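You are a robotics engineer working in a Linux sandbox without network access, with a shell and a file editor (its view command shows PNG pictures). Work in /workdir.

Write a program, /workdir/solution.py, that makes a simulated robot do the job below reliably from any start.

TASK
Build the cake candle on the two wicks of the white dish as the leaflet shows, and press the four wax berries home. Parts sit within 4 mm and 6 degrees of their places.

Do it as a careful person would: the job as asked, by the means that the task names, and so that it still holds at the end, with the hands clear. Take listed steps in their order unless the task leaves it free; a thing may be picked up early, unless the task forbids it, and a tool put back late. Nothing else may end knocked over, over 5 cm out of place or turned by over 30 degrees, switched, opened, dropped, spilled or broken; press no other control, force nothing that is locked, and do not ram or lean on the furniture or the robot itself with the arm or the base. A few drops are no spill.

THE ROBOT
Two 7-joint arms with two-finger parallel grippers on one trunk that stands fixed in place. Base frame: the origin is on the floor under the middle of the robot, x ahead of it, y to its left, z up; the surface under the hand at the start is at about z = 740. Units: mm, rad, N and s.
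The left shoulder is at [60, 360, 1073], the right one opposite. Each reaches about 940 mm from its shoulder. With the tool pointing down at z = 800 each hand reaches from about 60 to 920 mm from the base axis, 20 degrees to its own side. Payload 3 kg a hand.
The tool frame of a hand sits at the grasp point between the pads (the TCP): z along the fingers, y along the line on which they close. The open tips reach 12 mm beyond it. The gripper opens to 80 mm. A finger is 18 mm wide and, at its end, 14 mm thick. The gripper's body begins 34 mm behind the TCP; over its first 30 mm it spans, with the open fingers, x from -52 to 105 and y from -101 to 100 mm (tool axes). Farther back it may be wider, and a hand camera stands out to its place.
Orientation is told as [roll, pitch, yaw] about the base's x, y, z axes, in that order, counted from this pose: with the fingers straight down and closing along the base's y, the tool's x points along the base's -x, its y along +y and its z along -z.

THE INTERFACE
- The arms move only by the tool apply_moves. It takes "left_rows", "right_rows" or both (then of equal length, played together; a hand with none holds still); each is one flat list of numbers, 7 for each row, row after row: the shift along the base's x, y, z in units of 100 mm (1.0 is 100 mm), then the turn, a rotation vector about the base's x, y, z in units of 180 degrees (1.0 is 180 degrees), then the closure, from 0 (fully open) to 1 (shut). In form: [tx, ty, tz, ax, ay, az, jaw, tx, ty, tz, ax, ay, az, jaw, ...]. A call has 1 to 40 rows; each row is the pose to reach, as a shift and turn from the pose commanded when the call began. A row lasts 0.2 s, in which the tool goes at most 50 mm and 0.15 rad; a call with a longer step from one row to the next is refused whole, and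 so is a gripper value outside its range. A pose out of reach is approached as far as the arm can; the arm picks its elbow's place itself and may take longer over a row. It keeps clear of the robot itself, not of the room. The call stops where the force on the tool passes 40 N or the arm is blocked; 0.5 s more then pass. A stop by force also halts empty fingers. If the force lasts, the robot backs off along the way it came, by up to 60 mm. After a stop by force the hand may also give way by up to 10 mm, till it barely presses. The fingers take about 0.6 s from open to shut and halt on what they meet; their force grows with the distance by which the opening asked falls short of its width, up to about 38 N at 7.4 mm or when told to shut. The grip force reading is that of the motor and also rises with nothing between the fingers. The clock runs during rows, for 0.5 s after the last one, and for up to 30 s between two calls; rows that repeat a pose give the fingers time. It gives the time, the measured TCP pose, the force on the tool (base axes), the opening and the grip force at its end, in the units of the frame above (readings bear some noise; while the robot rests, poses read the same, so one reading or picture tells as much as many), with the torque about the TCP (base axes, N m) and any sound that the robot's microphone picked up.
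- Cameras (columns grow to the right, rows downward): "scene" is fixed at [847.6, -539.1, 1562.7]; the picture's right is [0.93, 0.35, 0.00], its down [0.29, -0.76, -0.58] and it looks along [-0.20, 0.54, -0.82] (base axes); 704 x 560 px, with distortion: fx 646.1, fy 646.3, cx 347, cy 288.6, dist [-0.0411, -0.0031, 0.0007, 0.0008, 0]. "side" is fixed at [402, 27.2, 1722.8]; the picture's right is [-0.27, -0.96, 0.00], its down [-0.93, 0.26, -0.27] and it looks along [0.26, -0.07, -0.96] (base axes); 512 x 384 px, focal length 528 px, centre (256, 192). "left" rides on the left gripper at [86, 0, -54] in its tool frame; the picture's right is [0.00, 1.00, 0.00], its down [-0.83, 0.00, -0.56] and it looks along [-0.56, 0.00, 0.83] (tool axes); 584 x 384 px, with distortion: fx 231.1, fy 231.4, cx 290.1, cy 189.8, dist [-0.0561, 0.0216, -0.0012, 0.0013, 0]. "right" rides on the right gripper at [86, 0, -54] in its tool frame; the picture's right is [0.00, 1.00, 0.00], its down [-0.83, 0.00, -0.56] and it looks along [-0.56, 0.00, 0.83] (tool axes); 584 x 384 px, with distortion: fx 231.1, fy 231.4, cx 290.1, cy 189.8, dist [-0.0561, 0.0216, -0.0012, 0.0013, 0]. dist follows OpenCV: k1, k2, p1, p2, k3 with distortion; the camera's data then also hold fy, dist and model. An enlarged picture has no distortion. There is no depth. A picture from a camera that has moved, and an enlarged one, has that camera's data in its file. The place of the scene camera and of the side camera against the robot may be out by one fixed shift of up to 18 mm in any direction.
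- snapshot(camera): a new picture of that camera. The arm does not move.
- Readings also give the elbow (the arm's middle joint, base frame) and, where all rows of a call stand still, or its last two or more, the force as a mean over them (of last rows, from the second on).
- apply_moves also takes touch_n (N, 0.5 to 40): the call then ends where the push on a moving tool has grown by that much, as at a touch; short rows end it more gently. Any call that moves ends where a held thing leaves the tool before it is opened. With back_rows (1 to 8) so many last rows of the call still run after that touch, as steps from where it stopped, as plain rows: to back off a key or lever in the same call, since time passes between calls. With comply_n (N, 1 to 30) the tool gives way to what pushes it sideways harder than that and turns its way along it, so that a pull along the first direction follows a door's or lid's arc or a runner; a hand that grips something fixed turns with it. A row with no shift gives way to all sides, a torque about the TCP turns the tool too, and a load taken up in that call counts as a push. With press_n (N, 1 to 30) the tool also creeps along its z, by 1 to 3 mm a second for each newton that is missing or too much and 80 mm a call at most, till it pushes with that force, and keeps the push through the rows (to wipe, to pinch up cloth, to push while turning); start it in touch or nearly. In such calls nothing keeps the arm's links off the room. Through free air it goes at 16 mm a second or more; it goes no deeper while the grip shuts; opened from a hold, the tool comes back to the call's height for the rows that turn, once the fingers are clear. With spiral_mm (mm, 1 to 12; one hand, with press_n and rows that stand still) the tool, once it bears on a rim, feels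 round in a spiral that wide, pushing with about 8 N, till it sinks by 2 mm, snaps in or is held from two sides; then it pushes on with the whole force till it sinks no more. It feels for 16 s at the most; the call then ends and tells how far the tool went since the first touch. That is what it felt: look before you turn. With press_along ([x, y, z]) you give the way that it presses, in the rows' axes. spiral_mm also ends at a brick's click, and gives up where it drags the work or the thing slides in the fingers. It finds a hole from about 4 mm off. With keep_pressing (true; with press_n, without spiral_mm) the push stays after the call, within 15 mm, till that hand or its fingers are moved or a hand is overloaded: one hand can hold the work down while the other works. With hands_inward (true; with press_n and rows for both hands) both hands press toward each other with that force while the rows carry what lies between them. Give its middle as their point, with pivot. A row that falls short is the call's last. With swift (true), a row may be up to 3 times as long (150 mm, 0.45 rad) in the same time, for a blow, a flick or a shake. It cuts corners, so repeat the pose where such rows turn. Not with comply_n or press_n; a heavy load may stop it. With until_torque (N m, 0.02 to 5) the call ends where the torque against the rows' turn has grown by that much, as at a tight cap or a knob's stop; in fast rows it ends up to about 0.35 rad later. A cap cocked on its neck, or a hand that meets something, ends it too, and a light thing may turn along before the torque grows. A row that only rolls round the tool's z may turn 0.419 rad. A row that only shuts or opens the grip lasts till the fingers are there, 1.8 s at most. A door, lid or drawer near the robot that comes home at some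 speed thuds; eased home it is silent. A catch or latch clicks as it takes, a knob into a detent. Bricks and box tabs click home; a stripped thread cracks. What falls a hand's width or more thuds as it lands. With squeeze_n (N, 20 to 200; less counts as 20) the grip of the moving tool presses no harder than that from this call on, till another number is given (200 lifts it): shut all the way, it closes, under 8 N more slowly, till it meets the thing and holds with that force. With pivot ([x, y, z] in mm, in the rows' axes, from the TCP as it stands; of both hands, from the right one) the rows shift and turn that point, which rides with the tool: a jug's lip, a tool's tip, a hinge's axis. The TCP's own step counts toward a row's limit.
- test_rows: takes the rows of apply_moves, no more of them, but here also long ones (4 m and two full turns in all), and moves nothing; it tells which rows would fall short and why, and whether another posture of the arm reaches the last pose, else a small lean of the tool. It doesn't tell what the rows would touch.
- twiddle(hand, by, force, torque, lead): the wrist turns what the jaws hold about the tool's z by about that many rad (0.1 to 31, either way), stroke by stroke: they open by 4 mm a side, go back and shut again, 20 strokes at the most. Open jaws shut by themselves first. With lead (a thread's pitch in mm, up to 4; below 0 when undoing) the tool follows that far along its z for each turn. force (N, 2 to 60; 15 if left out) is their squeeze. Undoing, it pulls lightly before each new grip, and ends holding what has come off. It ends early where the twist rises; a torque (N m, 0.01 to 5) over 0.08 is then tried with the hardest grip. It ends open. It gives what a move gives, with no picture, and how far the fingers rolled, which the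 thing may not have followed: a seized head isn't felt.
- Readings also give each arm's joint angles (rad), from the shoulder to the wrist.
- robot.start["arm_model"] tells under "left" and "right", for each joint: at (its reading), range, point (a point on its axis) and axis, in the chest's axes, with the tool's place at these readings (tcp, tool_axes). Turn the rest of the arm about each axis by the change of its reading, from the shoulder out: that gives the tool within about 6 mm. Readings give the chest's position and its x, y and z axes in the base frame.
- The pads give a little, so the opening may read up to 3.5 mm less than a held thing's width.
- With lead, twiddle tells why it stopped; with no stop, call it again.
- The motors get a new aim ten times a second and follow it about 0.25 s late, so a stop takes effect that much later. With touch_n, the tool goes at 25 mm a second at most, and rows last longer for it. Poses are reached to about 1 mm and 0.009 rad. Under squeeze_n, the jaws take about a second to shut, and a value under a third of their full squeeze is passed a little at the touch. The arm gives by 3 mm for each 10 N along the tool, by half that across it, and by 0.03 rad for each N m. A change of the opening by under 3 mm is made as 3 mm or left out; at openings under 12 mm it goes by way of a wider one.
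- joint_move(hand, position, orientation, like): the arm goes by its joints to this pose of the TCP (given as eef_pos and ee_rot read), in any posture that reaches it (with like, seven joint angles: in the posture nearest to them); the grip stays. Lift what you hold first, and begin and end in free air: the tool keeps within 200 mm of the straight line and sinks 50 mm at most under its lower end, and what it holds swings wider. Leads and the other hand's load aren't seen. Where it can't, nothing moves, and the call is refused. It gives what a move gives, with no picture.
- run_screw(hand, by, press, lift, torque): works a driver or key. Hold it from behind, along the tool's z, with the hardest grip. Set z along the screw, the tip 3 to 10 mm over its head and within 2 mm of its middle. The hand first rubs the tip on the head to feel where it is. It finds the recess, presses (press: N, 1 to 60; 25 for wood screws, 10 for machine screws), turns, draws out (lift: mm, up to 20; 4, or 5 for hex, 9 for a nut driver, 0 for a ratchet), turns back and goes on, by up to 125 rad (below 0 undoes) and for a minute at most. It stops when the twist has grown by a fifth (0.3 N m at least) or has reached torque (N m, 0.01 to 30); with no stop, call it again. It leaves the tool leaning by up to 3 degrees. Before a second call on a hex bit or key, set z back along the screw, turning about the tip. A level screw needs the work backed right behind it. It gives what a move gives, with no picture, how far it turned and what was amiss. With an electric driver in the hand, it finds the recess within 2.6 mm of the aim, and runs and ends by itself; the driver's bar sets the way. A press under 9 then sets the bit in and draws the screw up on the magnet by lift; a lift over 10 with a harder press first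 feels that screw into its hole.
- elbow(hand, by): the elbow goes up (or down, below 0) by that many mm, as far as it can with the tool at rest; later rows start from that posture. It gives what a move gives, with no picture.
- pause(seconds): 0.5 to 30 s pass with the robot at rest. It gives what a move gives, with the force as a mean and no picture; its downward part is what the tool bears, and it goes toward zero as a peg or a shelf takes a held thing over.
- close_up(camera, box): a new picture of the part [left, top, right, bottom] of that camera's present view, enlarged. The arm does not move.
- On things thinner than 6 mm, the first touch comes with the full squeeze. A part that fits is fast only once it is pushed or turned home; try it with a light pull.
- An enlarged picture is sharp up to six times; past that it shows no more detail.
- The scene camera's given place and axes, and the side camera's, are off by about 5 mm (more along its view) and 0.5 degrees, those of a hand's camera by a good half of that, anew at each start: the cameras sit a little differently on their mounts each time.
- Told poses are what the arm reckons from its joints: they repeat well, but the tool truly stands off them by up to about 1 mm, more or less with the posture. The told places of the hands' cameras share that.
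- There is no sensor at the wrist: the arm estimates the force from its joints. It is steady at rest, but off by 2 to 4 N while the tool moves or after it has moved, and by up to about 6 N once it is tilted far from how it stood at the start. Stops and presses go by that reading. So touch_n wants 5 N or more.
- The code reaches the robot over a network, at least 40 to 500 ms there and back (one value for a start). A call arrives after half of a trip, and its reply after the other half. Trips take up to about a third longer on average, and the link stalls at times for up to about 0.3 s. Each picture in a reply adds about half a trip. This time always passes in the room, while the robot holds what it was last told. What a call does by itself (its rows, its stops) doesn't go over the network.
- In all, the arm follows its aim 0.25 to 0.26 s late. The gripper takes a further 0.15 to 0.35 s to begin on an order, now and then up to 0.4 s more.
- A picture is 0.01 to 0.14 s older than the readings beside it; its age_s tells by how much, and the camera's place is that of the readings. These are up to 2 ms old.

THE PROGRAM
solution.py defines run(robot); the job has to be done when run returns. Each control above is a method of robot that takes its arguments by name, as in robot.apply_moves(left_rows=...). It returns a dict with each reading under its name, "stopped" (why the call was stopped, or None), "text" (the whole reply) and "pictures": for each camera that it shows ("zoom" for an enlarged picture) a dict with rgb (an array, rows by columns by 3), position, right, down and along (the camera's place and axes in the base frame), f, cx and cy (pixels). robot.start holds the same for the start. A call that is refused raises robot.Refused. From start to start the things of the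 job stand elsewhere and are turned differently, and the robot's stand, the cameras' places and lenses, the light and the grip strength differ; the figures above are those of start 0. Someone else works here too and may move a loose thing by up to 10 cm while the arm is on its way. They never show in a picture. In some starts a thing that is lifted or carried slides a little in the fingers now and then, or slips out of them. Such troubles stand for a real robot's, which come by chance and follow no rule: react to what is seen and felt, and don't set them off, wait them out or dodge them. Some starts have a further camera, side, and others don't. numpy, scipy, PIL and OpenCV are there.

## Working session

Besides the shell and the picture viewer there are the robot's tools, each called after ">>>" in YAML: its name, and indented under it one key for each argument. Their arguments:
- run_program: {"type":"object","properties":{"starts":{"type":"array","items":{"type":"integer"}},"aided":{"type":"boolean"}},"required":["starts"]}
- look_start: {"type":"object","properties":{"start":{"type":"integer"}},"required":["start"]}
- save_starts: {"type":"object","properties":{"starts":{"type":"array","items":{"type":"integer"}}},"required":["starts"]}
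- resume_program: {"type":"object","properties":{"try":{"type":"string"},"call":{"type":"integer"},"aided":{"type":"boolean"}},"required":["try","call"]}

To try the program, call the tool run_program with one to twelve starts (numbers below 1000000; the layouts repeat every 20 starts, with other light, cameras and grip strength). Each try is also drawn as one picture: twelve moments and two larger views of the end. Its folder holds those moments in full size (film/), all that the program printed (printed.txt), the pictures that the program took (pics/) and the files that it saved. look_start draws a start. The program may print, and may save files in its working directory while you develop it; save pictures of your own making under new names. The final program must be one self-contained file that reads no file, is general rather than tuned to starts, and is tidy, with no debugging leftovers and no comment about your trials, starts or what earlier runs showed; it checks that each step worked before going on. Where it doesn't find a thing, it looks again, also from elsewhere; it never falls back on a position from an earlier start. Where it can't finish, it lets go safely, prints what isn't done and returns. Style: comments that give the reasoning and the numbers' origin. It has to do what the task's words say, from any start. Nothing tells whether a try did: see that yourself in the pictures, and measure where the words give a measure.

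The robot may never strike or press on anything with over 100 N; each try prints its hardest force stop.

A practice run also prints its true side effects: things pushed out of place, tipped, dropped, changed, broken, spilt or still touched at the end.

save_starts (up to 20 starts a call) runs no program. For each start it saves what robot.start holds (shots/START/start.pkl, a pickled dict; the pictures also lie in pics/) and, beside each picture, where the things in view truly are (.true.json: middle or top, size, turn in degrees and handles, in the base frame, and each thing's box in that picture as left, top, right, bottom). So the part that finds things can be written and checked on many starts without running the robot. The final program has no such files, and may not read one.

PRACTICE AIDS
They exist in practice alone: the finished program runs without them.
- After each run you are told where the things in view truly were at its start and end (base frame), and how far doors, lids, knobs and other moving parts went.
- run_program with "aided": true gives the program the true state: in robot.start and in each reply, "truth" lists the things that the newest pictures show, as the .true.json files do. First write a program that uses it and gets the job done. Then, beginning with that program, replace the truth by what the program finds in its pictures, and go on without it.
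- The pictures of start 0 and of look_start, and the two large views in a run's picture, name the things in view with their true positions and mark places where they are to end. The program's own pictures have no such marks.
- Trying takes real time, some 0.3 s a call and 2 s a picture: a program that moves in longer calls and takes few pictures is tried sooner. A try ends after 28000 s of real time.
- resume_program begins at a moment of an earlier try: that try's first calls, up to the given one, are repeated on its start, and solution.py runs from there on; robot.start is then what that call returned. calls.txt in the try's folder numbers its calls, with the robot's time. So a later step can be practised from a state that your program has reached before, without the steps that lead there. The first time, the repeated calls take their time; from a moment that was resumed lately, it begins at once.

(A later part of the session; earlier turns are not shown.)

```bash
cd /workdir; cat src/d_fit.py src/e_find.py
```

```text
# ---------------------------------------------------------------------------------------------
# Measuring: a part's outline is laid over the pictures and moved till it fits
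# ---------------------------------------------------------------------------------------------
def slab(size, rings, corner=4.5):
    """A block with rounded corners, from rings of (inset, height) over its underside's middle."""
    points = []
    for (inset, z), quarter, step in product(rings, range(4), range(4)):
        angle = (quarter + step / 3) * np.pi / 2
        sign = np.sign([np.cos((quarter + 0.5) * np.pi / 2), np.sin((quarter + 0.5) * np.pi / 2)])
        centre = sign * (np.array(size) / 2 - corner - inset)
        points.append([*(centre + corner * np.array([np.cos(angle), np.sin(angle)])), z])
    return np.array(points)


def lathe(profile):
    """A round solid about the z axis, from (z, radius) pairs."""
    angles = np.arange(24) * np.pi / 12
    return np.array([[r * np.cos(a), r * np.sin(a), z] for z, r in profile for a in angles])


# Each shape is a list of convex pieces. The cream is a plate with a rim of beads; its shape spans their crowns.
SHAPES = {kind: [slab(LAYER, [(0, 0), (0, thickness)])] for kind, thickness in THICKNESS.items()}
BEAD = lathe([(5 + 5 * np.sin(angle), 5.2 * np.cos(angle)) for angle in np.linspace(-1.2, 1.2, 7)])
SHAPES["cream"] = [np.vstack([slab(LAYER, [(3, 0), (3, 10)], 3)] + [BEAD + (x, y, 0) for x in (-55, 55) for y in (-20, 20)])]
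SHAPES["dish"] = [slab(DISH, [(0.5, 2), (0, 4), (0, 7), (1.5, DISH_TOP)], 5)]
SHAPES["block"] = [slab(BLOCK[:2], [(0, 0), (0, BLOCK[2])])]
TOP_FACES = {kind: [slab(LAYER, [(0, THICKNESS[kind])])] for kind in THICKNESS if kind != "cream"}
SHAPES.update({kind: [lathe(profile), lathe(PEG)] for kind, profile in PROFILE.items()})
# A finger pad's outline as its own camera sees it, from the middle of its gripping face.
SHAPES["pad"] = [np.array([[side * x, y, z] for side in (1, -1) for y in (0.6, 9.4)
                           for x, z in ((9.45, -5.3), (9.45, 6.2), (8.7, 9.1), (6.55, 11.25), (3.65, 12))])]


@cache
def surface_points(kind):
    points = np.vstack(SHAPES[kind])
    if kind in PROFILE:
        return points
    (x, y, top) = points.max(0)
    return np.array(list(product(np.linspace(-x, x, int(x / 2.5)), np.linspace(-y, y, int(y / 2.5)), (top / 3, top))))


@dataclass(eq=False)
class Part:
    kind: str
    pose: np.ndarray       # of a slab: its underside's middle, x along it; of a berry: z to the tip
    inverted: bool = False     # only the icing has a wrong way up

    @property
    def place(self):
        return self.pose[:3, 3]

    @property
    def is_berry(self):
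        return self.kind in PROFILE

    @property
    def lies_flat(self):
        """Whether a layer rests on the table alone. The lowest thing to lean on is the dish's rim."""
        return self.surface()[:, 2].max() < TABLE + THICKNESS[self.kind] + DISH_TOP - 1.5

    def surface(self):
        """Points on it, close enough together that no finger passes between them."""
        return put(self.pose, surface_points(self.kind))

    def solids(self, margin=0.0):
        """The convex pieces in the base frame, each blown up by the margin."""
        return [put(self.pose, piece + margin * np.sign(piece - piece.mean(0))) for piece in SHAPES[self.kind]]


def outline(view, pieces, pose):
    """Points of convex pieces on their common outline in a view, with pixels and outward normals."""
    found, hulls = [], []
    for piece in pieces:
        pixels = view.pixels(put(pose, piece)).astype(np.float32)
        order = cv2.convexHull(pixels, returnPoints=False)[:, 0]
        order = np.r_[order, order[0]]
        run = np.r_[0, np.cumsum(norm(np.diff(pixels[order], axis=0), axis=1))]
        stops = np.linspace(0, run[-1], int(np.clip(run[-1] / 4, 24, 140)), endpoint=False)
        points, ahead = [np.stack([np.interp(stops + lead, run, piece[order, k]) for k in range(3)], 1) for lead in (0, 0.5)]
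        here = view.pixels(put(pose, points))
        tangents = unit(view.pixels(put(pose, ahead)) - here)
        found.append((points, here, tangents[:, ::-1] * (1, -1)))
        hulls.append(pixels[order])
    bare = [[all(cv2.pointPolygonTest(hull, tuple(pixel), True) < -2 for k, hull in enumerate(hulls) if k != own)
             for pixel in found[own][1]] for own in range(len(found))]
    return [np.vstack([piece[column][keep] for piece, keep in zip(found, bare)]) for column in range(3)]


def likeness(view, kind, solids=()):
    """1 where a view has the part's colour, -1 where not, 0 where the hand or a solid is before it."""
    return (2 * view.mask(kind).astype(np.float32) - 1) * view.clear(solids)


def cover(part, views, likes):
    """The square mm of its own colour that a part covers in the views, less those of other colours."""
    return sum(like[view.covered(part.solids()) > 0].sum() / view.scale(part.place) ** 2 for view, like in zip(views, likes))


class Trace:
    """Where a part's outline truly runs in a view, within a reach (mm) of where it is expected."""

    def __init__(self, view, like, kind, pose, reach):
        points, pixels, normals = outline(view, TOP_FACES.get(kind, SHAPES[kind]), pose)
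        if kind == "cream":            # only at the crowns, 10 mm apart, does it reach its shape's outline
            beads = points[:, :2] + (55, 20)
            points[:, :2] -= np.where(np.abs(points[:, :2]) < (55, 20), wrap(beads, 10), 0)
            pixels = view.pixels(put(pose, points))
        scale = view.scale(put(pose, points))
        span = int(np.clip(reach * np.median(scale), 3, 90)) + 4
        steps = np.arange(-span, span + 1.0)
        lines = view.sample(pixels[:, None] + steps[:, None] * normals[:, None], like)
        seen = np.all(lines[:, span - 4:span + 5] != 0, 1)
        # Going outward, the part ends where the longest run of its colour ends.
        total = np.cumsum(lines - 1e-3, axis=1)
        end = np.argmax(total - np.minimum.accumulate(total, axis=1), axis=1)
        near = np.take_along_axis(lines, np.clip(end[:, None] + np.arange(-3, 5), 0, 2 * span), 1)
        good = (near[:, :3].mean(1) > 0.3) & (near[:, -3:].mean(1) < -0.3) & (end >= 3) & (end < 2 * span - 3)
        shift = steps[end] + 0.5
        if kind in TOP_FACES:
            # Where a side shows beyond the top's edge, only its shade marks that edge. It is
            # taken once the other edges have brought the outline close.
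            side = np.sum((view.pixels(put(pose, points * (1, 1, 0))) - pixels) * normals, 1)
            shift[side > 1] = 0
            good = np.where(side > 1, (side > 4) & (reach < 2.5) & seen & (lines[:, span - 3] > 0), good)
            seen &= (side <= 1) | (side > 4)
        # The colour test shifts a blurred edge a little; the steepest change of colour does not.
        fine = shift[:, None] + np.arange(-3.5, 4, 0.5)
        colours = view.sample(pixels[:, None] + fine[..., None] * normals[:, None])
        weight = np.sum((colours[:, 2:] - colours[:, :-2]) ** 2, axis=2) ** 2 + 1e-6
        shift = np.sum(weight * fine[:, 1:-1], 1) / weight.sum(1)
        self.view, self.points, self.normals, self.scale = view, points[good], normals[good], scale[good]
        self.pixels = (pixels + shift[:, None] * normals)[good]
        self.visible = np.count_nonzero(seen | good)

    def misfit(self, pose, camera=None):
        """By how many mm the outline at this pose passes each traced point."""
        return np.sum((self.view.pixels(put(pose, self.points), camera) - self.pixels) * self.normals, 1) / self.scale


def fit(kind, guess, views, slack, reach=8.0, solids=(), holder=None):
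    """The pose that fits these views best, and the share of the visible outline that agrees with it.

    slack tells how far the pose may be from the guess, along and about its own axes (mm, rad).
    The pose of a part that a hand holds is given and returned in that hand's frame.
    """
    likes = [likeness(view, kind, solids) for view in views]
    slack = np.array(slack, float)
    # Knobbly outlines may run a little inside or outside the shape; one view cannot tell that from distance.
    swell = 0.0 if kind in TOP_FACES else 0.5 if kind in PROFILE else 0.1 if len(views) == 1 else 1.0
    state = np.zeros(10)

    def pose_of(state):
        return guess @ frame(state[:3] * slack[:3], state[3:6] * slack[3:])

    def shown(state):
        """The part's pose for each view. The two arms' told poses disagree by up to 2 mm."""
        if holder is None:
            return [pose_of(state)] * len(views)
        return [frame(2 * state[7:] * (view.hand is not holder)) @ view.tools[holder] @ pose_of(state) for view in views]

    def errors(state):
        return [trace.misfit(pose) + swell * state[6] for trace, pose in zip(traces, shown(state))]

    for width in np.maximum([reach, reach * 0.6, reach * 0.3, 1.5, 1.0], 1.0):
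        traces = [Trace(view, like, kind, pose, width) for view, like, pose in zip(views, likes, shown(state))]
        state = least_squares(lambda s: np.r_[tamed(np.concatenate(errors(s)), width / 2), s], state, max_nfev=8).x
    agreeing = sum(np.count_nonzero(np.abs(error) < 1 + 1 / trace.scale) for trace, error in zip(traces, errors(state)))
    return pose_of(state), agreeing / max(sum(trace.visible for trace in traces), 24)


def tamed(errors, width):
    """Errors whose squares grow only slowly beyond the width, so that stray ones count for little."""
    return np.sign(errors) * width * np.sqrt(np.log1p((errors / width) ** 2))


def calibrate(hand, views, parts):
    """Finds how the camera truly sits on the hand, and with that where these flat parts lie.

    It is the one mount with which all views agree on the parts and show the pads in their places.
    """
    sightings = [(view, likeness(view, part.kind), k) for view in views for k, part in enumerate(parts) if view.shows(part.place)]
    pads = [(view, 2 * view.mask("pad").astype(np.float32) - 1, view.tool @ flat(0, 0, 0, turn) @ frame((0, view.opening / 2, 0)))
            for view in views for turn in (0, np.pi)]
    state = np.zeros(6 + 3 * len(parts))

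    def unpack(state):
        mount = hand.told_mount @ frame(state[:3], state[3:6] / 200)
        return mount, [part.pose @ flat(x, y, 0, turn / 50) for part, (x, y, turn) in zip(parts, state[6:].reshape(-1, 3))]

    for reach in (12, 8, 4, 2, 1.5):
        hand.mount, poses = unpack(state)
        traces = [(Trace(view, like, parts[k].kind, poses[k], reach), k) for view, like, k in sightings]
        pad_traces = [(Trace(view, like, "pad", pose, reach * 0.7), pose) for view, like, pose in pads]

        def misfit(state):
            mount, poses = unpack(state)
            errors = [trace.misfit(poses[k], trace.view.tool @ mount) for trace, k in traces]
            errors += [2 * trace.misfit(pose, trace.view.tool @ mount) for trace, pose in pad_traces]
            return np.r_[tamed(np.concatenate(errors), reach / 4), state / 10]

        state = least_squares(misfit, state, max_nfev=6).x
    hand.mount, poses = unpack(state)
    for part, pose in zip(parts, poses):
        part.pose = pose


# ---------------------------------------------------------------------------------------------
# Finding: the views vote on a map of the table
# ---------------------------------------------------------------------------------------------
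CELL = 3.0
MAP_CORNER = np.array([270.0, -510.0])      # the map covers what the hands can reach
GRID = np.stack(np.meshgrid(np.arange(260), np.arange(340), indexing="ij"), -1) * CELL + MAP_CORNER


def cells(z):
    return np.dstack([GRID, np.full(GRID.shape[:2], z)])


def votes(views, images, points, quorum=1):
    """For each point, the mean of what the images (1, -1, or 0 for no say) show there; less where few have a say."""
    said = np.array([view.sample(view.pixels(points), image) for view, image in zip(views, images)])
    return said.sum(0) / np.maximum(np.abs(said).sum(0), quorum)


def footprint(part, margin=0.0):
    """The map's cells under a part."""
    mask = np.zeros(GRID.shape[:2], np.uint8)
    indices = np.round((np.vstack(part.solids(margin))[:, :2] - MAP_CORNER) / CELL).astype(np.int32)
    return cv2.fillConvexPoly(mask, cv2.convexHull(indices[:, ::-1].copy()), 1) > 0


def best_rectangle(said, size, hollow):
    """The rectangle that is fullest, but for its hollow, and has least round it: score (to 1.5) and pose."""
    offsets = np.stack(np.meshgrid(*[np.arange(-36, 37) * CELL] * 2, indexing="ij"), -1)
    best = (-np.inf, None)
    for yaw in np.radians(np.arange(0, 180, 4)):
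        local = np.abs(offsets @ flat(0, 0, 0, yaw)[:2, :2])
        outside = np.max(local - np.array(size) / 2, -1)
        inner, ring = (outside < -1) & np.any(2 * local >= hollow, -1), (outside > 2) & (outside < 12)
        scores = cv2.filter2D(said, -1, inner / inner.sum() - 0.5 * ring / ring.sum(), borderType=cv2.BORDER_CONSTANT)
        cell = np.unravel_index(np.argmax(scores), scores.shape)
        if scores[cell] > best[0]:
            best = (scores[cell], flat(*GRID[cell], TABLE, yaw))
    return best


def find_slab(views, kind, barred, least, neutral=()):
    """A layer or the dish outside the barred cells, if it has the least score. Neutral colours count neither way."""
    images = [likeness(view, kind) for view in views]
    for (view, image), colour in product(zip(views, images), neutral):
        image[view.mask(colour)] = 0
    # Of the dish only the rim counts, which the cake leaves bare.
    size, hollow, top = (DISH, np.add(LAYER, 12), DISH_TOP) if kind == "dish" else (LAYER, (0, 0), THICKNESS[kind])
    score, pose = best_rectangle(np.where(barred, -0.3, votes(views, images, cells(TABLE + top))), size, hollow)
    note('slab', kind, score, pose[:2, 3])
    return Part(kind, pose) if score > least else None


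def fallen_layers(views, kind, floor, borders, solids):
    """Guesses at a layer that rests on something: it fills room in which nearly all views show its colour."""
    likes = [likeness(view, kind, solids) for view in views]
    room = np.array([cells(z) for z in np.arange(floor + 3, TABLE + 120, 6)])
    labels, _ = ndimage.label(np.array([votes(views, likes, points, 4) > 0.7 for points in room]) & ~borders.in_leaflet(room))
    guesses = []
    for label in np.flatnonzero(np.bincount(labels.ravel())[1:] * 6 * CELL ** 2 > 15000) + 1:      # a quarter of a layer
        blob = room[labels == label]
        along = np.linalg.eigh(np.cov(blob.T))[1][:, -1]
        middle = axes(blob.mean(0), along, across(UP, along))
        poses = [middle @ frame((shift, 0, 0), (roll, 0, 0)) @ frame((0, 0, -THICKNESS[kind] / 2))
                 for shift in range(-30, 31, 10) for roll in np.radians(range(-90, 91, 15))]
        guesses += sorted(poses, key=lambda pose: cover(Part(kind, pose), views, likes))[-3:]
    return guesses


def berry_spots(view, kind):
    """The pixels in the middle of the blobs that have a berry's colour and about its size."""
    mask = cv2.morphologyEx(view.mask(kind).astype(np.uint8), cv2.MORPH_CLOSE, np.ones((3, 3)))
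    count, _, stats, middles = cv2.connectedComponentsWithStats(mask)
    if count < 2:
        return np.zeros((0, 2))
    # A berry shows about 300 square mm; the margins allow for slant and for a berry on the cake.
    area = stats[1:, cv2.CC_STAT_AREA] / view.scale(view.on_plane(middles[1:], TABLE + 10)) ** 2
    return middles[1:][(area > 70) & (area < 1100)]


def find_berries(views, kind):
    """Where the rays to blobs of this colour cross, as points in the order of their support."""
    rays = [(view, view.rays(spots)) for view in views if len(spots := berry_spots(view, kind))]
    clear = {view: view.clear() for view in views}
    found = []
    for (one, these), (two, those) in combinations(rays, 2):
        for this, that in product(these, those):
            lengths = np.linalg.lstsq(np.c_[this, -that], two.eye - one.eye, rcond=None)[0]
            ends = one.eye + lengths[0] * this, two.eye + lengths[1] * that
            point = np.mean(ends, 0)
            if this @ that > 0.98 or norm(ends[0] - ends[1]) > 6 or not TABLE + 2 < point[2] < TABLE + WICK_TOP + 10:
                continue
            misses = np.array([norm(np.cross(point - view.eye, directions), axis=1).min() for view, directions in rays])
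            seeing = sum(view.sample(view.pixels(point[None]), clear[view])[0] for view in views)
            if np.count_nonzero(misses < 7) > 0.55 * seeing:
                found.append((np.sum(np.maximum(7 - misses, 0)), point))
    points = []
    for _, point in sorted(found, key=lambda entry: -entry[0]):
        if all(norm(point - other) > 15 for other in points):
            points.append(point)
    return points


def berry_near(views, kind, point):
    """The middle of the berry that these close views show within 25 mm of the point."""
    rows, sums = [np.eye(3) * 0.02], [point * 0.02]        # with one view, the distance stays as it was
    for view in views:
        scale = view.scale(point)
        # Wearing 3.5 mm off the blob takes away the peg and parts berries that touch.
        body = cv2.distanceTransform(ndimage.binary_fill_holes(view.mask(kind)).astype(np.uint8), cv2.DIST_L2, 3) > 3.5 * scale
        middles = cv2.connectedComponentsWithStats(body.astype(np.uint8))[3][1:]
        misses = norm(middles - view.pixels(point), axis=1) / scale
        if misses.min(initial=99) > 25:
            raise Trouble(f"the {kind} is not where it was")
        ray = view.rays(middles[np.argmin(misses)])[0]
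        rows.append(np.eye(3) - np.outer(ray, ray))
        sums.append(rows[-1] @ view.eye)
    return np.linalg.lstsq(np.vstack(rows), np.concatenate(sums), rcond=None)[0]


def lying_berry(views, kind, point, *known):
    """The pose of the berry at this point, and how well it agrees: it is tried in all directions."""
    likes = [np.maximum(likeness(view, kind), -0.4) for view in views]     # masks err on the small side

    def merit(pose):
        return cover(Part(kind, pose), views, likes)

    # From upright: a blackberry rests at 87 degrees and a strawberry at 114; either may lean or stand.
    guesses = [flat(*point, heading) @ frame(turn=(0, tilt, 0))
               for heading in np.radians(np.arange(0, 360, 20)) for tilt in np.radians([20, 55, 87, 114, 160])]
    fits = [fit(kind, guess, views, (4, 4, 4, 0.4, 0.4, 0), 5) for guess in (*sorted(guesses, key=merit)[-3:], *known)]
    pose, agreement = max(fits, key=lambda found: merit(found[0]))
    return raised(pose, max(0, TABLE - Part(kind, pose).surface()[:, 2].min())), agreement


PATCH = np.stack(np.meshgrid(*[np.arange(-40, 41) / 4] * 2, 0, indexing="ij"), -1)[:, :, 0]     # 16 points to a square mm


def hole_near(view, place, see_through=False):
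    """The middle of the hole within 6 mm of this pose's origin, in its xy plane; or None.

    It is dark, unless the camera looks right through it at another colour.
    """
    colours = view.sample(view.pixels(put(place, PATCH))) + 1
    shades = np.log(colours / np.percentile(colours, 70, axis=(0, 1)))
    labels, count = ndimage.label((shades[..., 1] < -0.6) | see_through & ((np.ptp(shades, axis=2) > 0.3) | (shades[..., 1] > 0.5)))
    for hole in sorted((PATCH[labels == k + 1] for k in range(count)), key=len, reverse=True):
        if 4 < len(hole) / 16 < 70 and norm(hole.mean(0)) < 6:      # square mm: the holes are 4 and 6 mm wide
            note('hole', hole.mean(0), len(hole) / 16)
            return hole.mean(0)
    return None


def is_upside_down(view, pose):
    """Whether the icing shows its underside. Only there are its wick holes countersunk, wider than the sockets."""
    radius = norm(PATCH, axis=2)

    def mouth(along):
        green = view.sample(view.pixels(put(pose, PATCH + (along, 0, THICKNESS[ORDER[-1]]))))[..., 1]
        return np.count_nonzero((radius < 6) & (green < 0.88 * np.median(green[(radius > 6) & (radius < 8)])))

    note('mouths', [mouth(along) / 16 for along in (*WICKS, -13, 13)])
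    return sum(mouth(along) for along in WICKS) > sum(mouth(along) for along, _ in SOCKETS[:2])


def lengthwise(view, kind, pose):
    """How far a layer lies along its x from this pose, by its end or its hole toward +x; 0 if neither shows."""
    shifts, top = np.arange(-16, 16, 0.25), THICKNESS[kind]

    def steps(z):
        """The change of colour over 1.5 mm about each shift, averaged across the layer beside its holes."""
        points = put(pose, [[(LAYER[0] / 2 + shift, y, z) for y in range(-18, 19) if abs(y) > 5] for shift in shifts])
        shade = np.log(view.sample(view.pixels(points)) + 3).mean(1)
        return norm(shade[6:] - shade[:-6], axis=1)

    if kind in TOP_FACES and view.shows(put(pose, (LAYER[0] / 2 + 16, 0, top))):
        # The top's edge may be only a step of a tenth in shade. Unlike a shadow, it has the outline right beyond it.
        edge, beyond = steps(top), steps(0 if put(inv(pose), view.eye)[0] > LAYER[0] / 2 else top)
        peaks = np.flatnonzero((edge > 0.08) & (edge == ndimage.maximum_filter(edge, 5)) & (ndimage.maximum_filter(beyond, 11) > 0.25))
        return shifts[peaks[0] + 3] if len(peaks) else 0
    for shift in (0, 10, -10):
        bore = pose @ frame((WICKS[1] + shift, 0, top - 2))       # under a chamfer 2 mm deep
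        hole = hole_near(view, bore, unit(view.eye - bore[:3, 3]) @ bore[:3, 2] > 0.9)
        if hole is not None:
            return shift + hole[0]
    return 0


def table_images(views, parts):
    """1 where a view shows bare table or one of the parts, -1 where it shows something else."""
    solids = [solid for part in parts for solid in part.solids(5)]
    return [(2 * (view.mask("wood") | view.mask("mat") | view.covered(solids)).astype(np.float32) - 1) * view.clear() for view in views]


class Borders:
    """The table's near edge, and the leaflets that stand like tents in a row along its far side."""

    SIDEWAYS = np.arange(-540, 541, CELL)

    def __init__(self, views):
        images, middle = table_images(views, []), np.abs(GRID[0, :, 1]) < 300
        bare, xs, ys = votes(views, images, cells(TABLE))[:, middle], GRID[:, 0, 0], GRID[0, middle, 1]
        self.near = np.median(xs[np.argmin(np.cumsum(bare[:100] + 0.3, axis=0), 0)])
        # The cake's leaflet hides the table over more than half of this width, from one straight line on.
        far = xs[150 + np.argmax(np.cumsum(bare[150:], axis=0), 0)]
        lines = product(np.arange(-0.2, 0.2, 0.01), xs[150:230])
        slope, x = max(lines, key=lambda line: np.sum(np.maximum(5 - np.abs(far - line[0] * ys - line[1]), 0)))
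        self.foot = flat(x, 0, TABLE, -np.arctan(slope))
        # Beside it parts may lie behind that line, as far back as a third of the views see the table.
        depths = np.arange(0, LEAFLET[1], CELL)
        strip = put(self.foot, [[(depth, aside, 0) for aside in self.SIDEWAYS] for depth in depths])
        seen = ndimage.uniform_filter(votes(views, images, strip), (5, 1))
        spans = [np.abs(self.SIDEWAYS - centre) < LEAFLET[0] / 2 + 3 for centre in np.arange(-300, 301, CELL)]
        self.depths = ndimage.median_filter(np.max(depths[:, None] * (seen > -0.3), axis=0), 9)
        self.depths[min(spans, key=lambda span: seen[2:4, span].sum())] = 0
        # The other leaflets are the white patches at the row's ends. They may stand before the line.
        white = votes(views, [likeness(view, "white") for view in views], strip - 90 * self.foot[:3, 0]) > 0.7
        for rows, columns in ndimage.find_objects(ndimage.label(ndimage.binary_opening(white, np.ones((4, 4))))[0]):
            if np.abs(self.SIDEWAYS[columns]).max() > 430:
                self.depths[columns] = np.minimum(self.depths[columns], depths[rows.start] - 90)
        note('leaflet', x, slope, self.SIDEWAYS[min(spans, key=lambda span: seen[2:4, span].sum())].mean())

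    def beyond_foot(self, points):
        return put(inv(self.foot), points)[..., 0]

    def in_leaflet(self, points):
        local = put(inv(self.foot), points)
        return local[..., 0] > np.interp(local[..., 1], self.SIDEWAYS, self.depths) - 4

    def surface(self):
        """Points on the leaflets' two sheets. They lean by 20 degrees; 17 are on the safe side."""
        feet = np.c_[self.depths, self.SIDEWAYS, np.zeros(len(self.depths))]
        slope = np.tan(np.radians(17))
        return np.vstack([put(self.foot, feet + (x, 0, z)) for z in np.arange(0, LEAFLET[2] + 12, 8) for x in (z * slope, LEAFLET[1] - z * slope)])


def find_blocks(views):
    """The berry block has the table's colour, so it is known by its row of four dark holes."""
    images = []
    for view in views:
        green = view.colours[..., 2]
        dark = cv2.morphologyEx(green, cv2.MORPH_BLACKHAT, np.ones((9, 9))) > 0.3
        images.append((2 * cv2.dilate(dark.astype(np.float32), np.ones((3, 3))) - 1) * view.clear())
    labels, _ = ndimage.label(votes(views, images, cells(TABLE + BLOCK[2])) > 0.2)
    holes = np.array([GRID[patch].mean((0, 1)) for patch in ndimage.find_objects(labels) if max(labels[patch].shape) < 7])
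    blocks = []
    for a, b in combinations(holes, 2):
        if abs(norm(b - a) - 3 * BLOCK_PITCH) < 4 and all(norm(holes - a - (b - a) * k / 3, axis=1).min() < 3.5 for k in (1, 2)):
            blocks.append(Part("block", flat(*(a + b) / 2, TABLE, np.arctan2(*(b - a)[::-1]))))
    return blocks


def find_clutter(views, parts, borders):
    """Points that fill the other things: the room through which nearly no view sees the table."""
    images = table_images(views, parts)
    for view, image in zip(views, images):
        rows, columns = np.nonzero(image < 0)
        spots = view.on_plane(np.c_[columns, rows], TABLE)
        image[rows, columns] *= (spots[:, 0] > borders.near + 6) & (borders.beyond_foot(spots) < -8)    # not floor or leaflet
    points = []
    for z in TABLE + np.arange(6, 64, 8):                                     # the tape gun is 58 high
        points.append(cells(z + 3)[ndimage.binary_opening(votes(views, images, cells(z)) < -0.6, np.ones((3, 3)))])
    return np.vstack(points)
```

```bash
cd /workdir; cat src/f_scene.py; sed -n 1,330p src/g_job.py
```

```text
# ---------------------------------------------------------------------------------------------
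# What stands where
# ---------------------------------------------------------------------------------------------
class Scene:
    """The latest knowledge of the table, and how much room it leaves a hand."""

    def __init__(self):
        self.dish = None
        self.stacked = 0               # layers of ORDER that are on the wicks
        self.seated = []               # entries of SOCKETS whose berry is in ...
        self.pressed = []              # ... and has snapped home
        self.loose = []                # layers and berries that lie about
        self.blocks = []
        self.clutter = np.zeros((0, 3))    # points on all other things
        self.borders = None

    def seat(self, level):
        """Where the layer with this index belongs."""
        return raised(self.dish.pose, DISH_TOP + sum(THICKNESS[kind] for kind in ORDER[:level]))

    def socket(self, along):
        """Where the berry at this place along the icing belongs."""
        return self.seat(len(ORDER)) @ frame((along, 0, -BASE))

    def cake(self):
        """What is on the dish."""
        return ([Part(kind, self.seat(level)) for level, kind in enumerate(ORDER[:self.stacked])]
                + [Part(kind, self.socket(along)) for along, kind in self.seated])

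    def wicks(self):
        return put(self.dish.pose, [(along, 0, z) for along in WICKS for z in np.arange(WICK_TOP, DISH_TOP, -4)])

    def obstacles(self, but=None):
        parts = [self.dish] + self.cake() + self.loose
        return np.vstack([self.clutter, self.wicks()] + [part.surface() for part in parts if part is not but])

    def room(self, pose, opening, obstacles, load=None):
        """A hand's least distance from the obstacles (30 at most), and from the table."""
        boxes = hand_boxes(opening)
        if load is not None:
            held = np.vstack(load.solids())
            boxes = np.r_[boxes, [np.c_[held.min(0), held.max(0)]]]
        points = put(pose, np.vstack([corners(box) for box in boxes]))
        close = np.all((obstacles > points.min(0) - 30) & (obstacles < points.max(0) + 30), 1)
        local = put(inv(pose), obstacles[close])
        outside = np.maximum(np.maximum(boxes[:, None, :, 0] - local, local - boxes[:, None, :, 1]), 0)
        return norm(outside, axis=2).min(initial=30), points[:, 2].min() - TABLE

    def free_spots(self, radius):
        """Places on the table with this much room round them, the roomiest first."""
        obstacles = self.obstacles()
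        spots = cells(TABLE)[::5, ::5].reshape(-1, 3)
        spots = spots[(spots[:, 0] > self.borders.near + 60) & (self.borders.beyond_foot(spots) < -100) & (np.abs(spots[:, 1]) < 300), :2]
        to_any = KDTree(obstacles[:, :2]).query(spots)[0]
        # The palm is 101 mm to either side and 46 mm over the finger tips.
        to_tall = KDTree(obstacles[obstacles[:, 2] > TABLE + 30, :2]).query(spots)[0]
        merit = np.minimum(to_any, radius + 35) + 0.4 * np.minimum(to_tall, 140) - 0.04 * norm(spots - (550, 0), axis=1)
        return [spots[k] for k in np.argsort(-merit) if to_any[k] > radius]

    def has_grown(self, views, share):
        """Whether the next layer's colour shows over this share of where its top face belongs."""
        if self.stacked == len(ORDER):
            return False
        kind = ORDER[self.stacked]
        face = put(self.seat(self.stacked), slab(LAYER, [(5, THICKNESS[kind])]))
        shown = np.concatenate([view.mask(kind)[view.covered([face]) * view.clear() > 0] for view in views])
        note('face', kind, shown.mean())
        return np.count_nonzero(shown) > share * len(shown)

    def update(self, views):
        """Finds the dish and the loose layers roughly."""
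        self.borders = Borders(views)
        barred = self.borders.in_leaflet(cells(TABLE))
        if self.dish is None:
            dish = find_slab(views, "dish", barred, 0.65)
        else:          # layers may now cover much of it, but it is within 10 cm of where it was
            far = norm(GRID - self.dish.place[:2], axis=2) > DISH[0] / 2 + 130
            dish = find_slab(views, "dish", barred | far, 0.35, set(ORDER[:self.stacked + 1]) - {"cream"})
        if dish is None:
            raise Trouble("the dish does not show")
        if self.dish is not None and abs(wrap(yaw_of(dish.pose) - yaw_of(self.dish.pose))) > np.pi / 2:
            dish.pose = dish.pose @ flat(0, 0, 0, np.pi)        # keeps the sockets' sides as they were
        self.dish, self.loose = dish, []
        barred |= footprint(dish, 3)
        for kind in ORDER[self.stacked:]:
            layer = find_slab(views, kind, barred, 0.8)
            if layer is not None:
                self.loose.append(layer)
                barred |= footprint(layer, -3)

    def masking(self, part, pose):
        """The solids that reach high enough to hide a part at this pose, or that share its colour."""
        lowest = put(pose, surface_points(part.kind))[:, 2].min()
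        taller = [other for other in self.cake() + [berry for berry in self.loose if berry.is_berry] if other.surface()[:, 2].max() > lowest]
        white = [other for other in [self.dish] + self.cake() + self.loose if {part.kind, other.kind} <= {"cream", "dish"}]
        return [solid for other in taller + white if other is not part for solid in other.solids(2)]

    def fit_layer(self, layer, views, guesses, least):
        """Gives a layer the pose, free in all six ways, that agrees best near these guesses; if that is enough."""
        fits = [fit(layer.kind, guess, [view for view in views if view.shows(guess[:3, 3])], (6, 6, 6, 0.15, 0.15, 0.1), 8, self.masking(layer, guess))
                for guess in guesses]
        fits = [(pose, agreement) for pose, agreement in fits if agreement > least and not self.borders.in_leaflet(pose[:3, 3])]
        if fits:
            layer.pose = max(fits, key=lambda found: found[1])[0]
            note('layer', layer.kind, len(guesses), layer.place, layer.pose[:3, 0], layer.pose[:3, 2], max(found[1] for found in fits), layer.lies_flat)
            if layer.lies_flat:
                layer.pose = flat(*layer.place[:2], TABLE, yaw_of(layer.pose))
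        return bool(fits)

    def add_layers(self, views):
        """Measures the layers that lie flat, and looks for the others: one that was dropped may rest on anything."""
        self.loose = [layer for layer in self.loose if self.fit_layer(layer, views, [layer.pose], 0.75)]
        for kind in (Counter(ORDER[self.stacked:]) - Counter(layer.kind for layer in self.loose)).elements():
            layer, guesses = Part(kind, np.eye(4)), []
            for floor in (frame(TABLE * UP), self.seat(self.stacked)):       # the cake hides nothing that is on top of it
                guesses += fallen_layers(views, kind, floor[2, 3], self.borders, self.masking(layer, floor))
            if self.fit_layer(layer, views, guesses, 0.65):
                self.loose.append(layer)
        # One that slipped over the wicks may have slid home by itself, or may hang on one of them.
        seat = self.seat(self.stacked)[:3, 3]
        over = [layer for layer in self.loose if norm((layer.place - seat)[:2]) < 45]
        if self.has_grown(views, 0.7) and all(norm(layer.place - seat) < 6 for layer in over):
            self.stacked += 1
            self.loose = [layer for layer in self.loose if layer not in over]

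    def add_berries(self, views):
        """Finds the berries that are not yet seated; other red things are larger or lie off the table."""
        cake = self.cake()
        for kind in PROFILE:
            points = [point for point in find_berries(views, kind)
                      if not self.borders.in_leaflet(point) and all(norm(point - part.place) > 12 for part in cake if part.is_berry)]
            wanted = sum(entry[1] == kind and entry not in self.seated for entry in SOCKETS)
            for point in points[:wanted]:
                seeing = [view for view in views if view.sample(view.pixels(point[None]), view.clear())[0]]
                closest = sorted(seeing, key=lambda view: norm(view.eye - point))[:4]
                self.loose.append(Part(kind, lying_berry(closest, kind, point)[0]))

    def add_clutter(self, views):
        self.blocks = find_blocks(views) or self.blocks         # a dropped layer may cover its holes
        blocks = [block.surface() for block in self.blocks]
        others = find_clutter(views, [self.dish] + self.cake() + self.loose, self.borders)
        self.clutter = np.vstack([*blocks, others, self.borders.surface()])


# ---------------------------------------------------------------------------------------------
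# The job
# ---------------------------------------------------------------------------------------------
CRUISE = TABLE + 140       # with the TCP this high, a held part clears the finished cake
HOVER = 50.0               # the last look at a part is taken from this far over its grasp
LAYER_OPENING = 63.0       # leaves 6.5 mm to either side; neighbours may lie close
SLIDING_OPENING = 44.0     # both tips stay on a layer's top up to 20 mm off its middle
LAYER_SQUEEZE = 30.0
LAYER_READINGS = (45, 53)
BERRY_SQUEEZE = 20.0       # the least there is; the full 38 N crush a berry
BERRY_OPENING = 30.0
BERRY_READINGS = (14, 23)
SLOT = 8.0                 # between the peg's 5.4 mm and the base's 14.4 mm
# The tool's pose on an upright berry that leaves the base 2 mm clear of the tips; a berry's pose
# on the sides of a level hand's fingers; and from where that hand's camera sees the peg level.
FROM_ABOVE = frame((0, 0, BASE + 2 + FINGER_TIP)) @ DOWN
RESTING = axes((BASE - FINGER_HALF, 0, 2), (0, 0, 1), (-1, 0, 0))
LOOKING_ON = frame((-85, 0, 60))
UNDER = 14.0               # that much lower, its fingers pass under the peg
# A search round the aim, in two rings of six: under a light touch a hole is found from 1.2 mm off.
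ASIDES = [(0, 0)] + [(radius * np.cos(angle), radius * np.sin(angle)) for radius, first in ((1.6, 0), (2.9, 30))
                     for angle in np.radians(first + np.array([0, 180, 60, 240, 120, 300]))]
ATTEMPTS = 8
# Left-hand survey poses (position, yaw, pitch) that see the table's middle from five sides.
SURVEY = (((600, 170, 1000), 0, 12), ((660, 40, 990), 35, 0), ((660, 60, 980), -75, 25),
          ((590, 250, 990), -165, 34), ((560, 330, 980), -70, 5))


@dataclass(eq=False)
class Grasp:
    cost: float            # about 1 for each thing that is a little awkward
    hand: Hand
    pose: np.ndarray
    opening: float
    readings: tuple        # the least and the greatest opening that it may read when shut
    square: bool = False   # it lets a berry be stood up


def meeting_places():
    """Places in the air for both hands: for each, a level pose whose x points the way that it comes.

    The best lie far from the table's edge, where a thing that slips does not roll off it.
    """
    spots = sorted(product(range(480, 661, 20), range(-120, 121, 40)), key=lambda spot: abs(spot[1]) / 2 - spot[0])
    for height, spot, swing in product((160, 190, 220), spots, np.radians([10, 0])):
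        yield {name: flat(*spot, TABLE + height, (swing - np.pi / 2) * side) for name, side in zip(HANDS, (1, -1))}


class Job:
    def __init__(self, robot):
        self.body = Body(robot)
        self.hands = self.body.hands
        self.scene = Scene()
        self.calibrated = self.up_to_date = False

    # -- Getting about --------------------------------------------------------------------------
    def is_free(self, hand, pose, obstacles, margin, opening=None):
        room = self.scene.room(pose, opening or hand.opening, obstacles, hand.load)
        return min(room) >= margin and np.isfinite(hand.strain(pose))

    def are_easy(self, poses, obstacles, opening):
        """Whether each of these hands is at ease in its pose, with room to spare."""
        return all(hand.strain(pose) < 0.2 and self.is_free(hand, pose, obstacles, 20, opening) for hand, pose in poses)

    def travel(self, hand, target, opening=None):
        """Goes straight up, across and straight down, by the way that strains the arm least."""
        start, obstacles = hand.pose, self.scene.obstacles()
        widest = max(hand.opening, opening or 0)
        middle = (530, np.clip((start[1, 3] + target[1, 3]) / 2, -250, 250), CRUISE)

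        def stops(pose):
            """Between both ends the hand may stand upright, or turn over the table's middle."""
            upright = aim(pose[:3, 3], np.degrees(yaw_and_lean(pose)[0]))
            return [], [upright], [frame(middle, turn_of(pose))], [frame(middle, turn_of(upright))]

        def effort(way):
            return 0.15 * len(way) + max(hand.strain(pose) for pose in hand.path([at_least(pose, CRUISE) for pose in way], 60, 0.2))

        ways = [[start, *first, *second, target] for first, second in product(stops(start), stops(target))]
        for way, z in product(sorted(ways, key=effort), CRUISE + np.array([0, 40, 100])):
            route = [at_least(pose, z) for pose in way]
            climb = len(hand.path(route[:1], 25))
            if all(self.is_free(hand, pose, obstacles, 10, widest) for pose in hand.path(route, 25)[climb:]) and hand.can(*route):
                hand.move(route[0])
                hand.move(*route[1:], target, opening=opening)
                return
        raise Trouble(f"the {hand.name} hand has no free way")

    def park(self, hand):
        """Out of the other hand's way and out of its pictures."""
        target = aim((480, 420 * hand.side, 1050))
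        if gap(hand.pose, target)[0] < 10:
            return
        if self.scene.dish is None or hand.pose[2, 3] > CRUISE + 90 and hand.pose[0, 3] < 680:
            hand.move(target)
        else:
            self.travel(hand, target)
        hand.untwist()

    def stereo(self, hand, point, before=()):
        """Close-ups of a berry from either side of where the hand is, as far out as there is room."""
        here, obstacles, views = hand.pose, self.scene.obstacles(), []
        for side in (-1, 1):
            # Going back as well brings the berry out from behind the fingers.
            sideways = (side * here[:3, 1] - 0.7 * here[:3, 0]) * (1, 1, 0)
            pose = here
            for _ in range(4):
                if self.is_free(hand, frame(10 * sideways) @ pose, obstacles, 5):
                    pose = frame(10 * sideways) @ pose
            hand.move(pose)
            views.append(hand.close_up(around(point, 30), before))
        hand.move(here)
        return views

    # -- Knowing the table ----------------------------------------------------------------------
    def survey(self):
        views = []
        for hand in self.hands:
            self.park(self.body.other(hand))
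            own = []
            for (x, y, z), yaw, pitch in SURVEY:
                hand.move(aim((x, y * hand.side, z), yaw * hand.side, pitch), opening=80)
                own.append(hand.snapshot())
            self.park(hand)
            for _ in range(2):         # the second round starts from a better idea of the wood
                hand.wood = np.median([view.wood() for view in own], 0)
            views += own
        scene = self.scene
        scene.update(views)
        if not self.calibrated:
            for hand in self.hands:
                calibrate(hand, [view for view in views if view.hand is hand], [scene.dish] + scene.loose)
            self.calibrated = True
            scene.update(views)
        dish = scene.dish
        dish.pose = fit("dish", dish.pose, [view for view in views if view.shows(dish.place)], (5, 5, 0, 0, 0, 0.1), 8, scene.masking(dish, dish.pose))[0]
        scene.add_layers(views)
        scene.add_berries(views)
        scene.add_clutter(views)

    def lying(self, kind):
        """The loose part of this kind that lies nearest to the dish."""
        parts = [part for part in self.scene.loose if part.kind == kind]
        if not parts:
            raise Trouble(f"no {kind} shows")
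        return min(parts, key=lambda part: norm(part.place - self.scene.dish.place))

    # -- Taking up and setting down ---------------------------------------------------------------
    def choose(self, part, grasps):
        """The index of the least awkward grasp that the arm reaches and that has room."""
        obstacles, rated = self.scene.obstacles(part), []
        for index, grasp in sorted(enumerate(grasps), key=lambda entry: entry[1].cost):
            if np.isinf(grasp.cost) or (len(rated) > 5 and grasp.cost > min(rated)[0]):
                break
            hand = grasp.hand
            distance, angle = gap(hand.pose, raised(grasp.pose, HOVER))
            cost = grasp.cost + min(distance / 60 + 2 * angle, 0.8) + 0.1 * (hand.side * grasp.pose[1, 3] < 0)
            cost += hand.strain(grasp.pose) + hand.strain(at_least(grasp.pose, CRUISE))
            room, height = self.scene.room(grasp.pose, grasp.opening, obstacles) if np.isfinite(cost) else (0, 0)
            if room > 1.2 and height > 1.2:
                rated.append((cost + max(0, 8 - room) ** 2 / 16, index))
        for _, index in sorted(rated)[:12]:
            grasp = grasps[index]
            self.park(self.body.other(grasp.hand))
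            if grasp.hand.can(at_least(grasp.pose, CRUISE), grasp.pose):
                return index
        raise NoRoom(f"there is no room to take the {part.kind}")

    def measure(self, hand, part):
        """Looks closely at a lying part from over it."""
        if part.is_berry:
            views = self.stereo(hand, part.place)
            pose, agreement = lying_berry(views, part.kind, berry_near(views, part.kind, part.place), part.pose)
        else:
            view = hand.snapshot()
            pose, agreement = fit(part.kind, part.pose, [view], (8, 8, 0.3, 0, 0, 0.15), 10, self.scene.masking(part, part.pose))
            part.inverted = part.kind == ORDER[-1] and is_upside_down(view, pose)
        note('measure', part.kind, pose[:3, 3], gap(pose, part.pose), np.degrees(np.arccos(pose[2, 2])), agreement)
        if agreement < 0.55:
            raise Trouble(f"the {part.kind} is not where it was")
        part.pose = pose

    def take(self, part, grasps):
        """Takes up a part by the best of grasps(part), looking again when the hand is over it."""
        options = grasps(part)
        for _ in range(4):
            index = self.choose(part, options)
            planned = options[index]
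            hand = planned.hand
            self.travel(hand, raised(planned.pose, HOVER), planned.opening)
            self.measure(hand, part)
            options = grasps(part)
            grasp = options[index]
            distance, angle = gap(planned.pose, grasp.pose)
            room, height = self.scene.room(grasp.pose, grasp.opening, self.scene.obstacles(part))
            if distance < 9 and angle < 0.3 and room > 0.8 and height > -0.5 and np.isfinite(hand.strain(grasp.pose)):
                break
        else:
            raise Trouble(f"the {part.kind} keeps looking different")
        grasp.pose = raised(grasp.pose, max(0, 1.2 - height))
        note('grasp', hand.name, grasp.cost, grasp.square, grasp.pose[:3, 3], np.degrees(yaw_and_lean(grasp.pose)[1]), self.scene.room(grasp.pose, grasp.opening, self.scene.obstacles(part)))
        # It comes down in the plane of its fingers.
        hand.move(frame((HOVER - 15) * across(UP, grasp.pose[:3, 1])) @ grasp.pose, opening=grasp.opening)
        if hand.feel(grasp.pose) > 3:
            raise Trouble(f"the fingers met something on their way round the {part.kind}")
        hand.settle(grasp.pose)
        hand.shut(BERRY_SQUEEZE if part.is_berry else LAYER_SQUEEZE)
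        reading = hand.opening
        note('shut', reading, hand.reading('finger_force'))
        if not grasp.readings[0] < reading < grasp.readings[1]:
            hand.open(grasp.opening)
            raise Trouble(f"the fingers shut to {reading:.0f} mm on the {part.kind}")
        hand.load = Part(part.kind, inv(hand.pose) @ part.pose)
        self.scene.loose.remove(part)
        hand.move(raised(hand.pose, 25), step=10)
        self.check_grip(hand)
        return grasp

    def check_grip(self, hand):
        if not hand.is_holding():
            raise Trouble(f"the {hand.load.kind} slipped out of the {hand.name} hand")

    def free_place(self, hand):
        """The hand's pose that has its load on a free part of the table."""
        load, obstacles = hand.load, self.scene.obstacles()
        # A layer is laid flat. A berry topples as it will, but has to lean for that: it can stand on its peg.
        grip = aim((0, 0, 0), 0, 35 * (abs(load.pose[2, 2]) > 0.96)) if load.is_berry else inv(load.pose)
        lowest = put(grip, np.vstack([*load.solids(), corners(hand_boxes(0)[0], 1)]))[:, 2].min()
        yaws = sorted(np.radians(np.arange(0, 360, 30)), key=lambda yaw: gap(flat(0, 0, 0, yaw) @ grip, hand.pose)[1])
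        for spot, yaw in product(self.scene.free_spots(24 if load.is_berry else 34)[:200], yaws):
            pose = flat(*spot, TABLE - lowest, yaw) @ grip
            if hand.strain(pose) < 0.5 and self.scene.room(pose, hand.opening + 12, obstacles, load)[0] > 7:
                return pose
        raise Trouble(f"there is no room to lay down the {load.kind}")

    def set_down(self, hand):
        """Lays down what the hand holds, feeling its way: something may have been moved there."""
        for _ in range(3):
            pose = self.free_place(hand)
            self.travel(hand, at_least(pose, CRUISE))
            short = hand.feel(pose)
            self.check_grip(hand)
            part = Part(hand.load.kind, hand.pose @ hand.load.pose)
            if short < 8:
                break
            self.scene.clutter = np.vstack([self.scene.clutter, part.surface() - short * UP])
        else:
            raise Trouble(f"the {part.kind} finds no bare table")
        self.scene.loose.append(part)
        hand.open(hand.opening + 12)
        hand.move(raised(hand.pose, HOVER))
        return part

    # -- The layers -------------------------------------------------------------------------------
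    def release(self, hand, grip, obstacles):
        """How the hand with this grip (its pose on the layer) best lets go: cost, turn and height.

        Under the palm the wicks' ends would meet the hand before the lowest layers are down, so
        those slide the last 30 mm or less, guided by the wicks.
        """
        options = [(np.inf, 0, 0)]
        for turn in (0, np.pi):
            pose = self.scene.seat(self.scene.stacked) @ flat(0, 0, 0, turn) @ grip
            strain = hand.strain(pose) + hand.strain(at_least(pose, CRUISE))
            for lift in np.arange(0, 42 if np.isfinite(strain) else 0, 3):
                if self.scene.room(raised(pose, lift), LAYER_OPENING, obstacles)[0] > 1.5:
                    options.append((strain + lift / 60 + 0.02 * gap(pose, hand.pose)[1], turn, lift))
                    break
        return min(options)

    def layer_grasps(self, layer):
        """Grasps across the width. The tips end 2.5 mm over the underside, which is below the cream's beads.

        On a layer that rests on something they end as low as there is room, 5 mm under its top at least.
        """
        grasps, wicks, is_flat = [], self.scene.wicks(), layer.lies_flat
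        tips = [2.5] if is_flat else np.arange(-3, THICKNESS[layer.kind] - 5, 2.7)
        for offset, pitch, tip, hand in product((0, 14, -14, 28, -28, 42, -42), (0, 12, -12, 24, -24), tips, self.hands):
            height = tip + FINGER_TIP * np.cos(np.radians(pitch)) + FINGER_HALF * abs(np.sin(np.radians(pitch)))
            grip = aim((offset, 0, height), 0, pitch)
            # A hand that cannot reach the dish may still bring the layer nearer.
            cost = abs(offset) / 35 + abs(pitch) / 30 + (min(self.release(hand, grip, wicks)[0], 9) if is_flat else max(tip, 0) / 2)
            grasps += [Grasp(cost, hand, layer.pose @ flat(0, 0, 0, turn) @ grip, LAYER_OPENING, LAYER_READINGS) for turn in (0, np.pi)]
        return grasps

    def slides(self, layer):
        """Free level ways (lists of poses) to where the layer can be taken, the shortest first."""
        scene, obstacles = self.scene, self.scene.obstacles(layer)
        near, level = obstacles[norm(obstacles - layer.place, axis=1) < 280], flat(*layer.place, yaw_of(layer.pose))

        def room(pose):
            """How far the layer is from what reaches above its underside, and from the table's edge."""
            local = put(inv(pose), near)
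            beside = np.abs(local[(local[:, 2] > 2) & (local[:, 2] < 40), :2]) - np.array(LAYER) / 2
            return np.array([beside.max(1).min(initial=99), Part(layer.kind, pose).solids()[0][:, 0].min() - scene.borders.near])

        least = np.minimum(room(layer.pose) - 1, 6)        # it may begin in touch with a neighbour, or over the edge
        steps = range(-135, 136, 15)
        for x, y, turn in sorted(product(steps, steps, np.radians(range(-90, 91, 30))), key=lambda way: norm(way[:2]) + 60 * abs(way[2])):
            count = int(np.hypot(x, y) + 60 * abs(turn)) // 6 + 2
            way = [level @ flat(x * part, y * part, 0, turn * part) @ inv(level) @ layer.pose for part in np.linspace(0, 1, count)]
            if room(way[-1])[0] < 10 or any((room(pose) < least).any() for pose in way):
                continue
            grasps = [way[-1] @ aim((offset, 0, 2.5 + FINGER_TIP), yaw) for offset in (0, 28, -28) for yaw in (0, 180)]
            if any(min(hand.strain(pose) for hand in self.hands) < 0.7 and scene.room(pose, LAYER_OPENING, obstacles)[0] > 6 for pose in grasps):
                yield way

    def slide(self, layer):
        """Slides a layer out of a tight place with the finger tips on its top, the palm along it.

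        The pads hold the wax better than the table does: under 8 N it follows within about 3 mm.
        """
        obstacles, top = self.scene.obstacles(layer), THICKNESS[layer.kind]
        grips = [aim((offset, 0, top + FINGER_TIP), yaw, pitch) for pitch in (0, 20, -20, 40, -40) for offset in (0, 20, -20) for yaw in (90, -90)]

        def plan():
            for way in islice(self.slides(layer), 40):
                for grip, hand in product(grips, sorted(self.hands, key=lambda hand: norm(hand.shoulder - layer.place))):
                    poses = [pose @ grip for pose in way[::3] + way[-1:]]
                    lasts = [hand.posture(pose)[2] for pose in poses]
                    if np.ptp(lasts) < np.pi and all(hand.strain(pose) < 1 and self.is_free(hand, pose, obstacles, 3, SLIDING_OPENING) for pose in poses):
                        return hand, grip, way
            raise Trouble(f"there is no room to slide the {layer.kind}")

        hand, grip, way = plan()
        self.park(self.body.other(hand))
        self.travel(hand, raised(way[0] @ grip, HOVER), SLIDING_OPENING)
        self.measure(hand, layer)
        if gap(layer.pose, way[0])[0] > 6:
            raise Trouble(f"the {layer.kind} is not where it was")
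```

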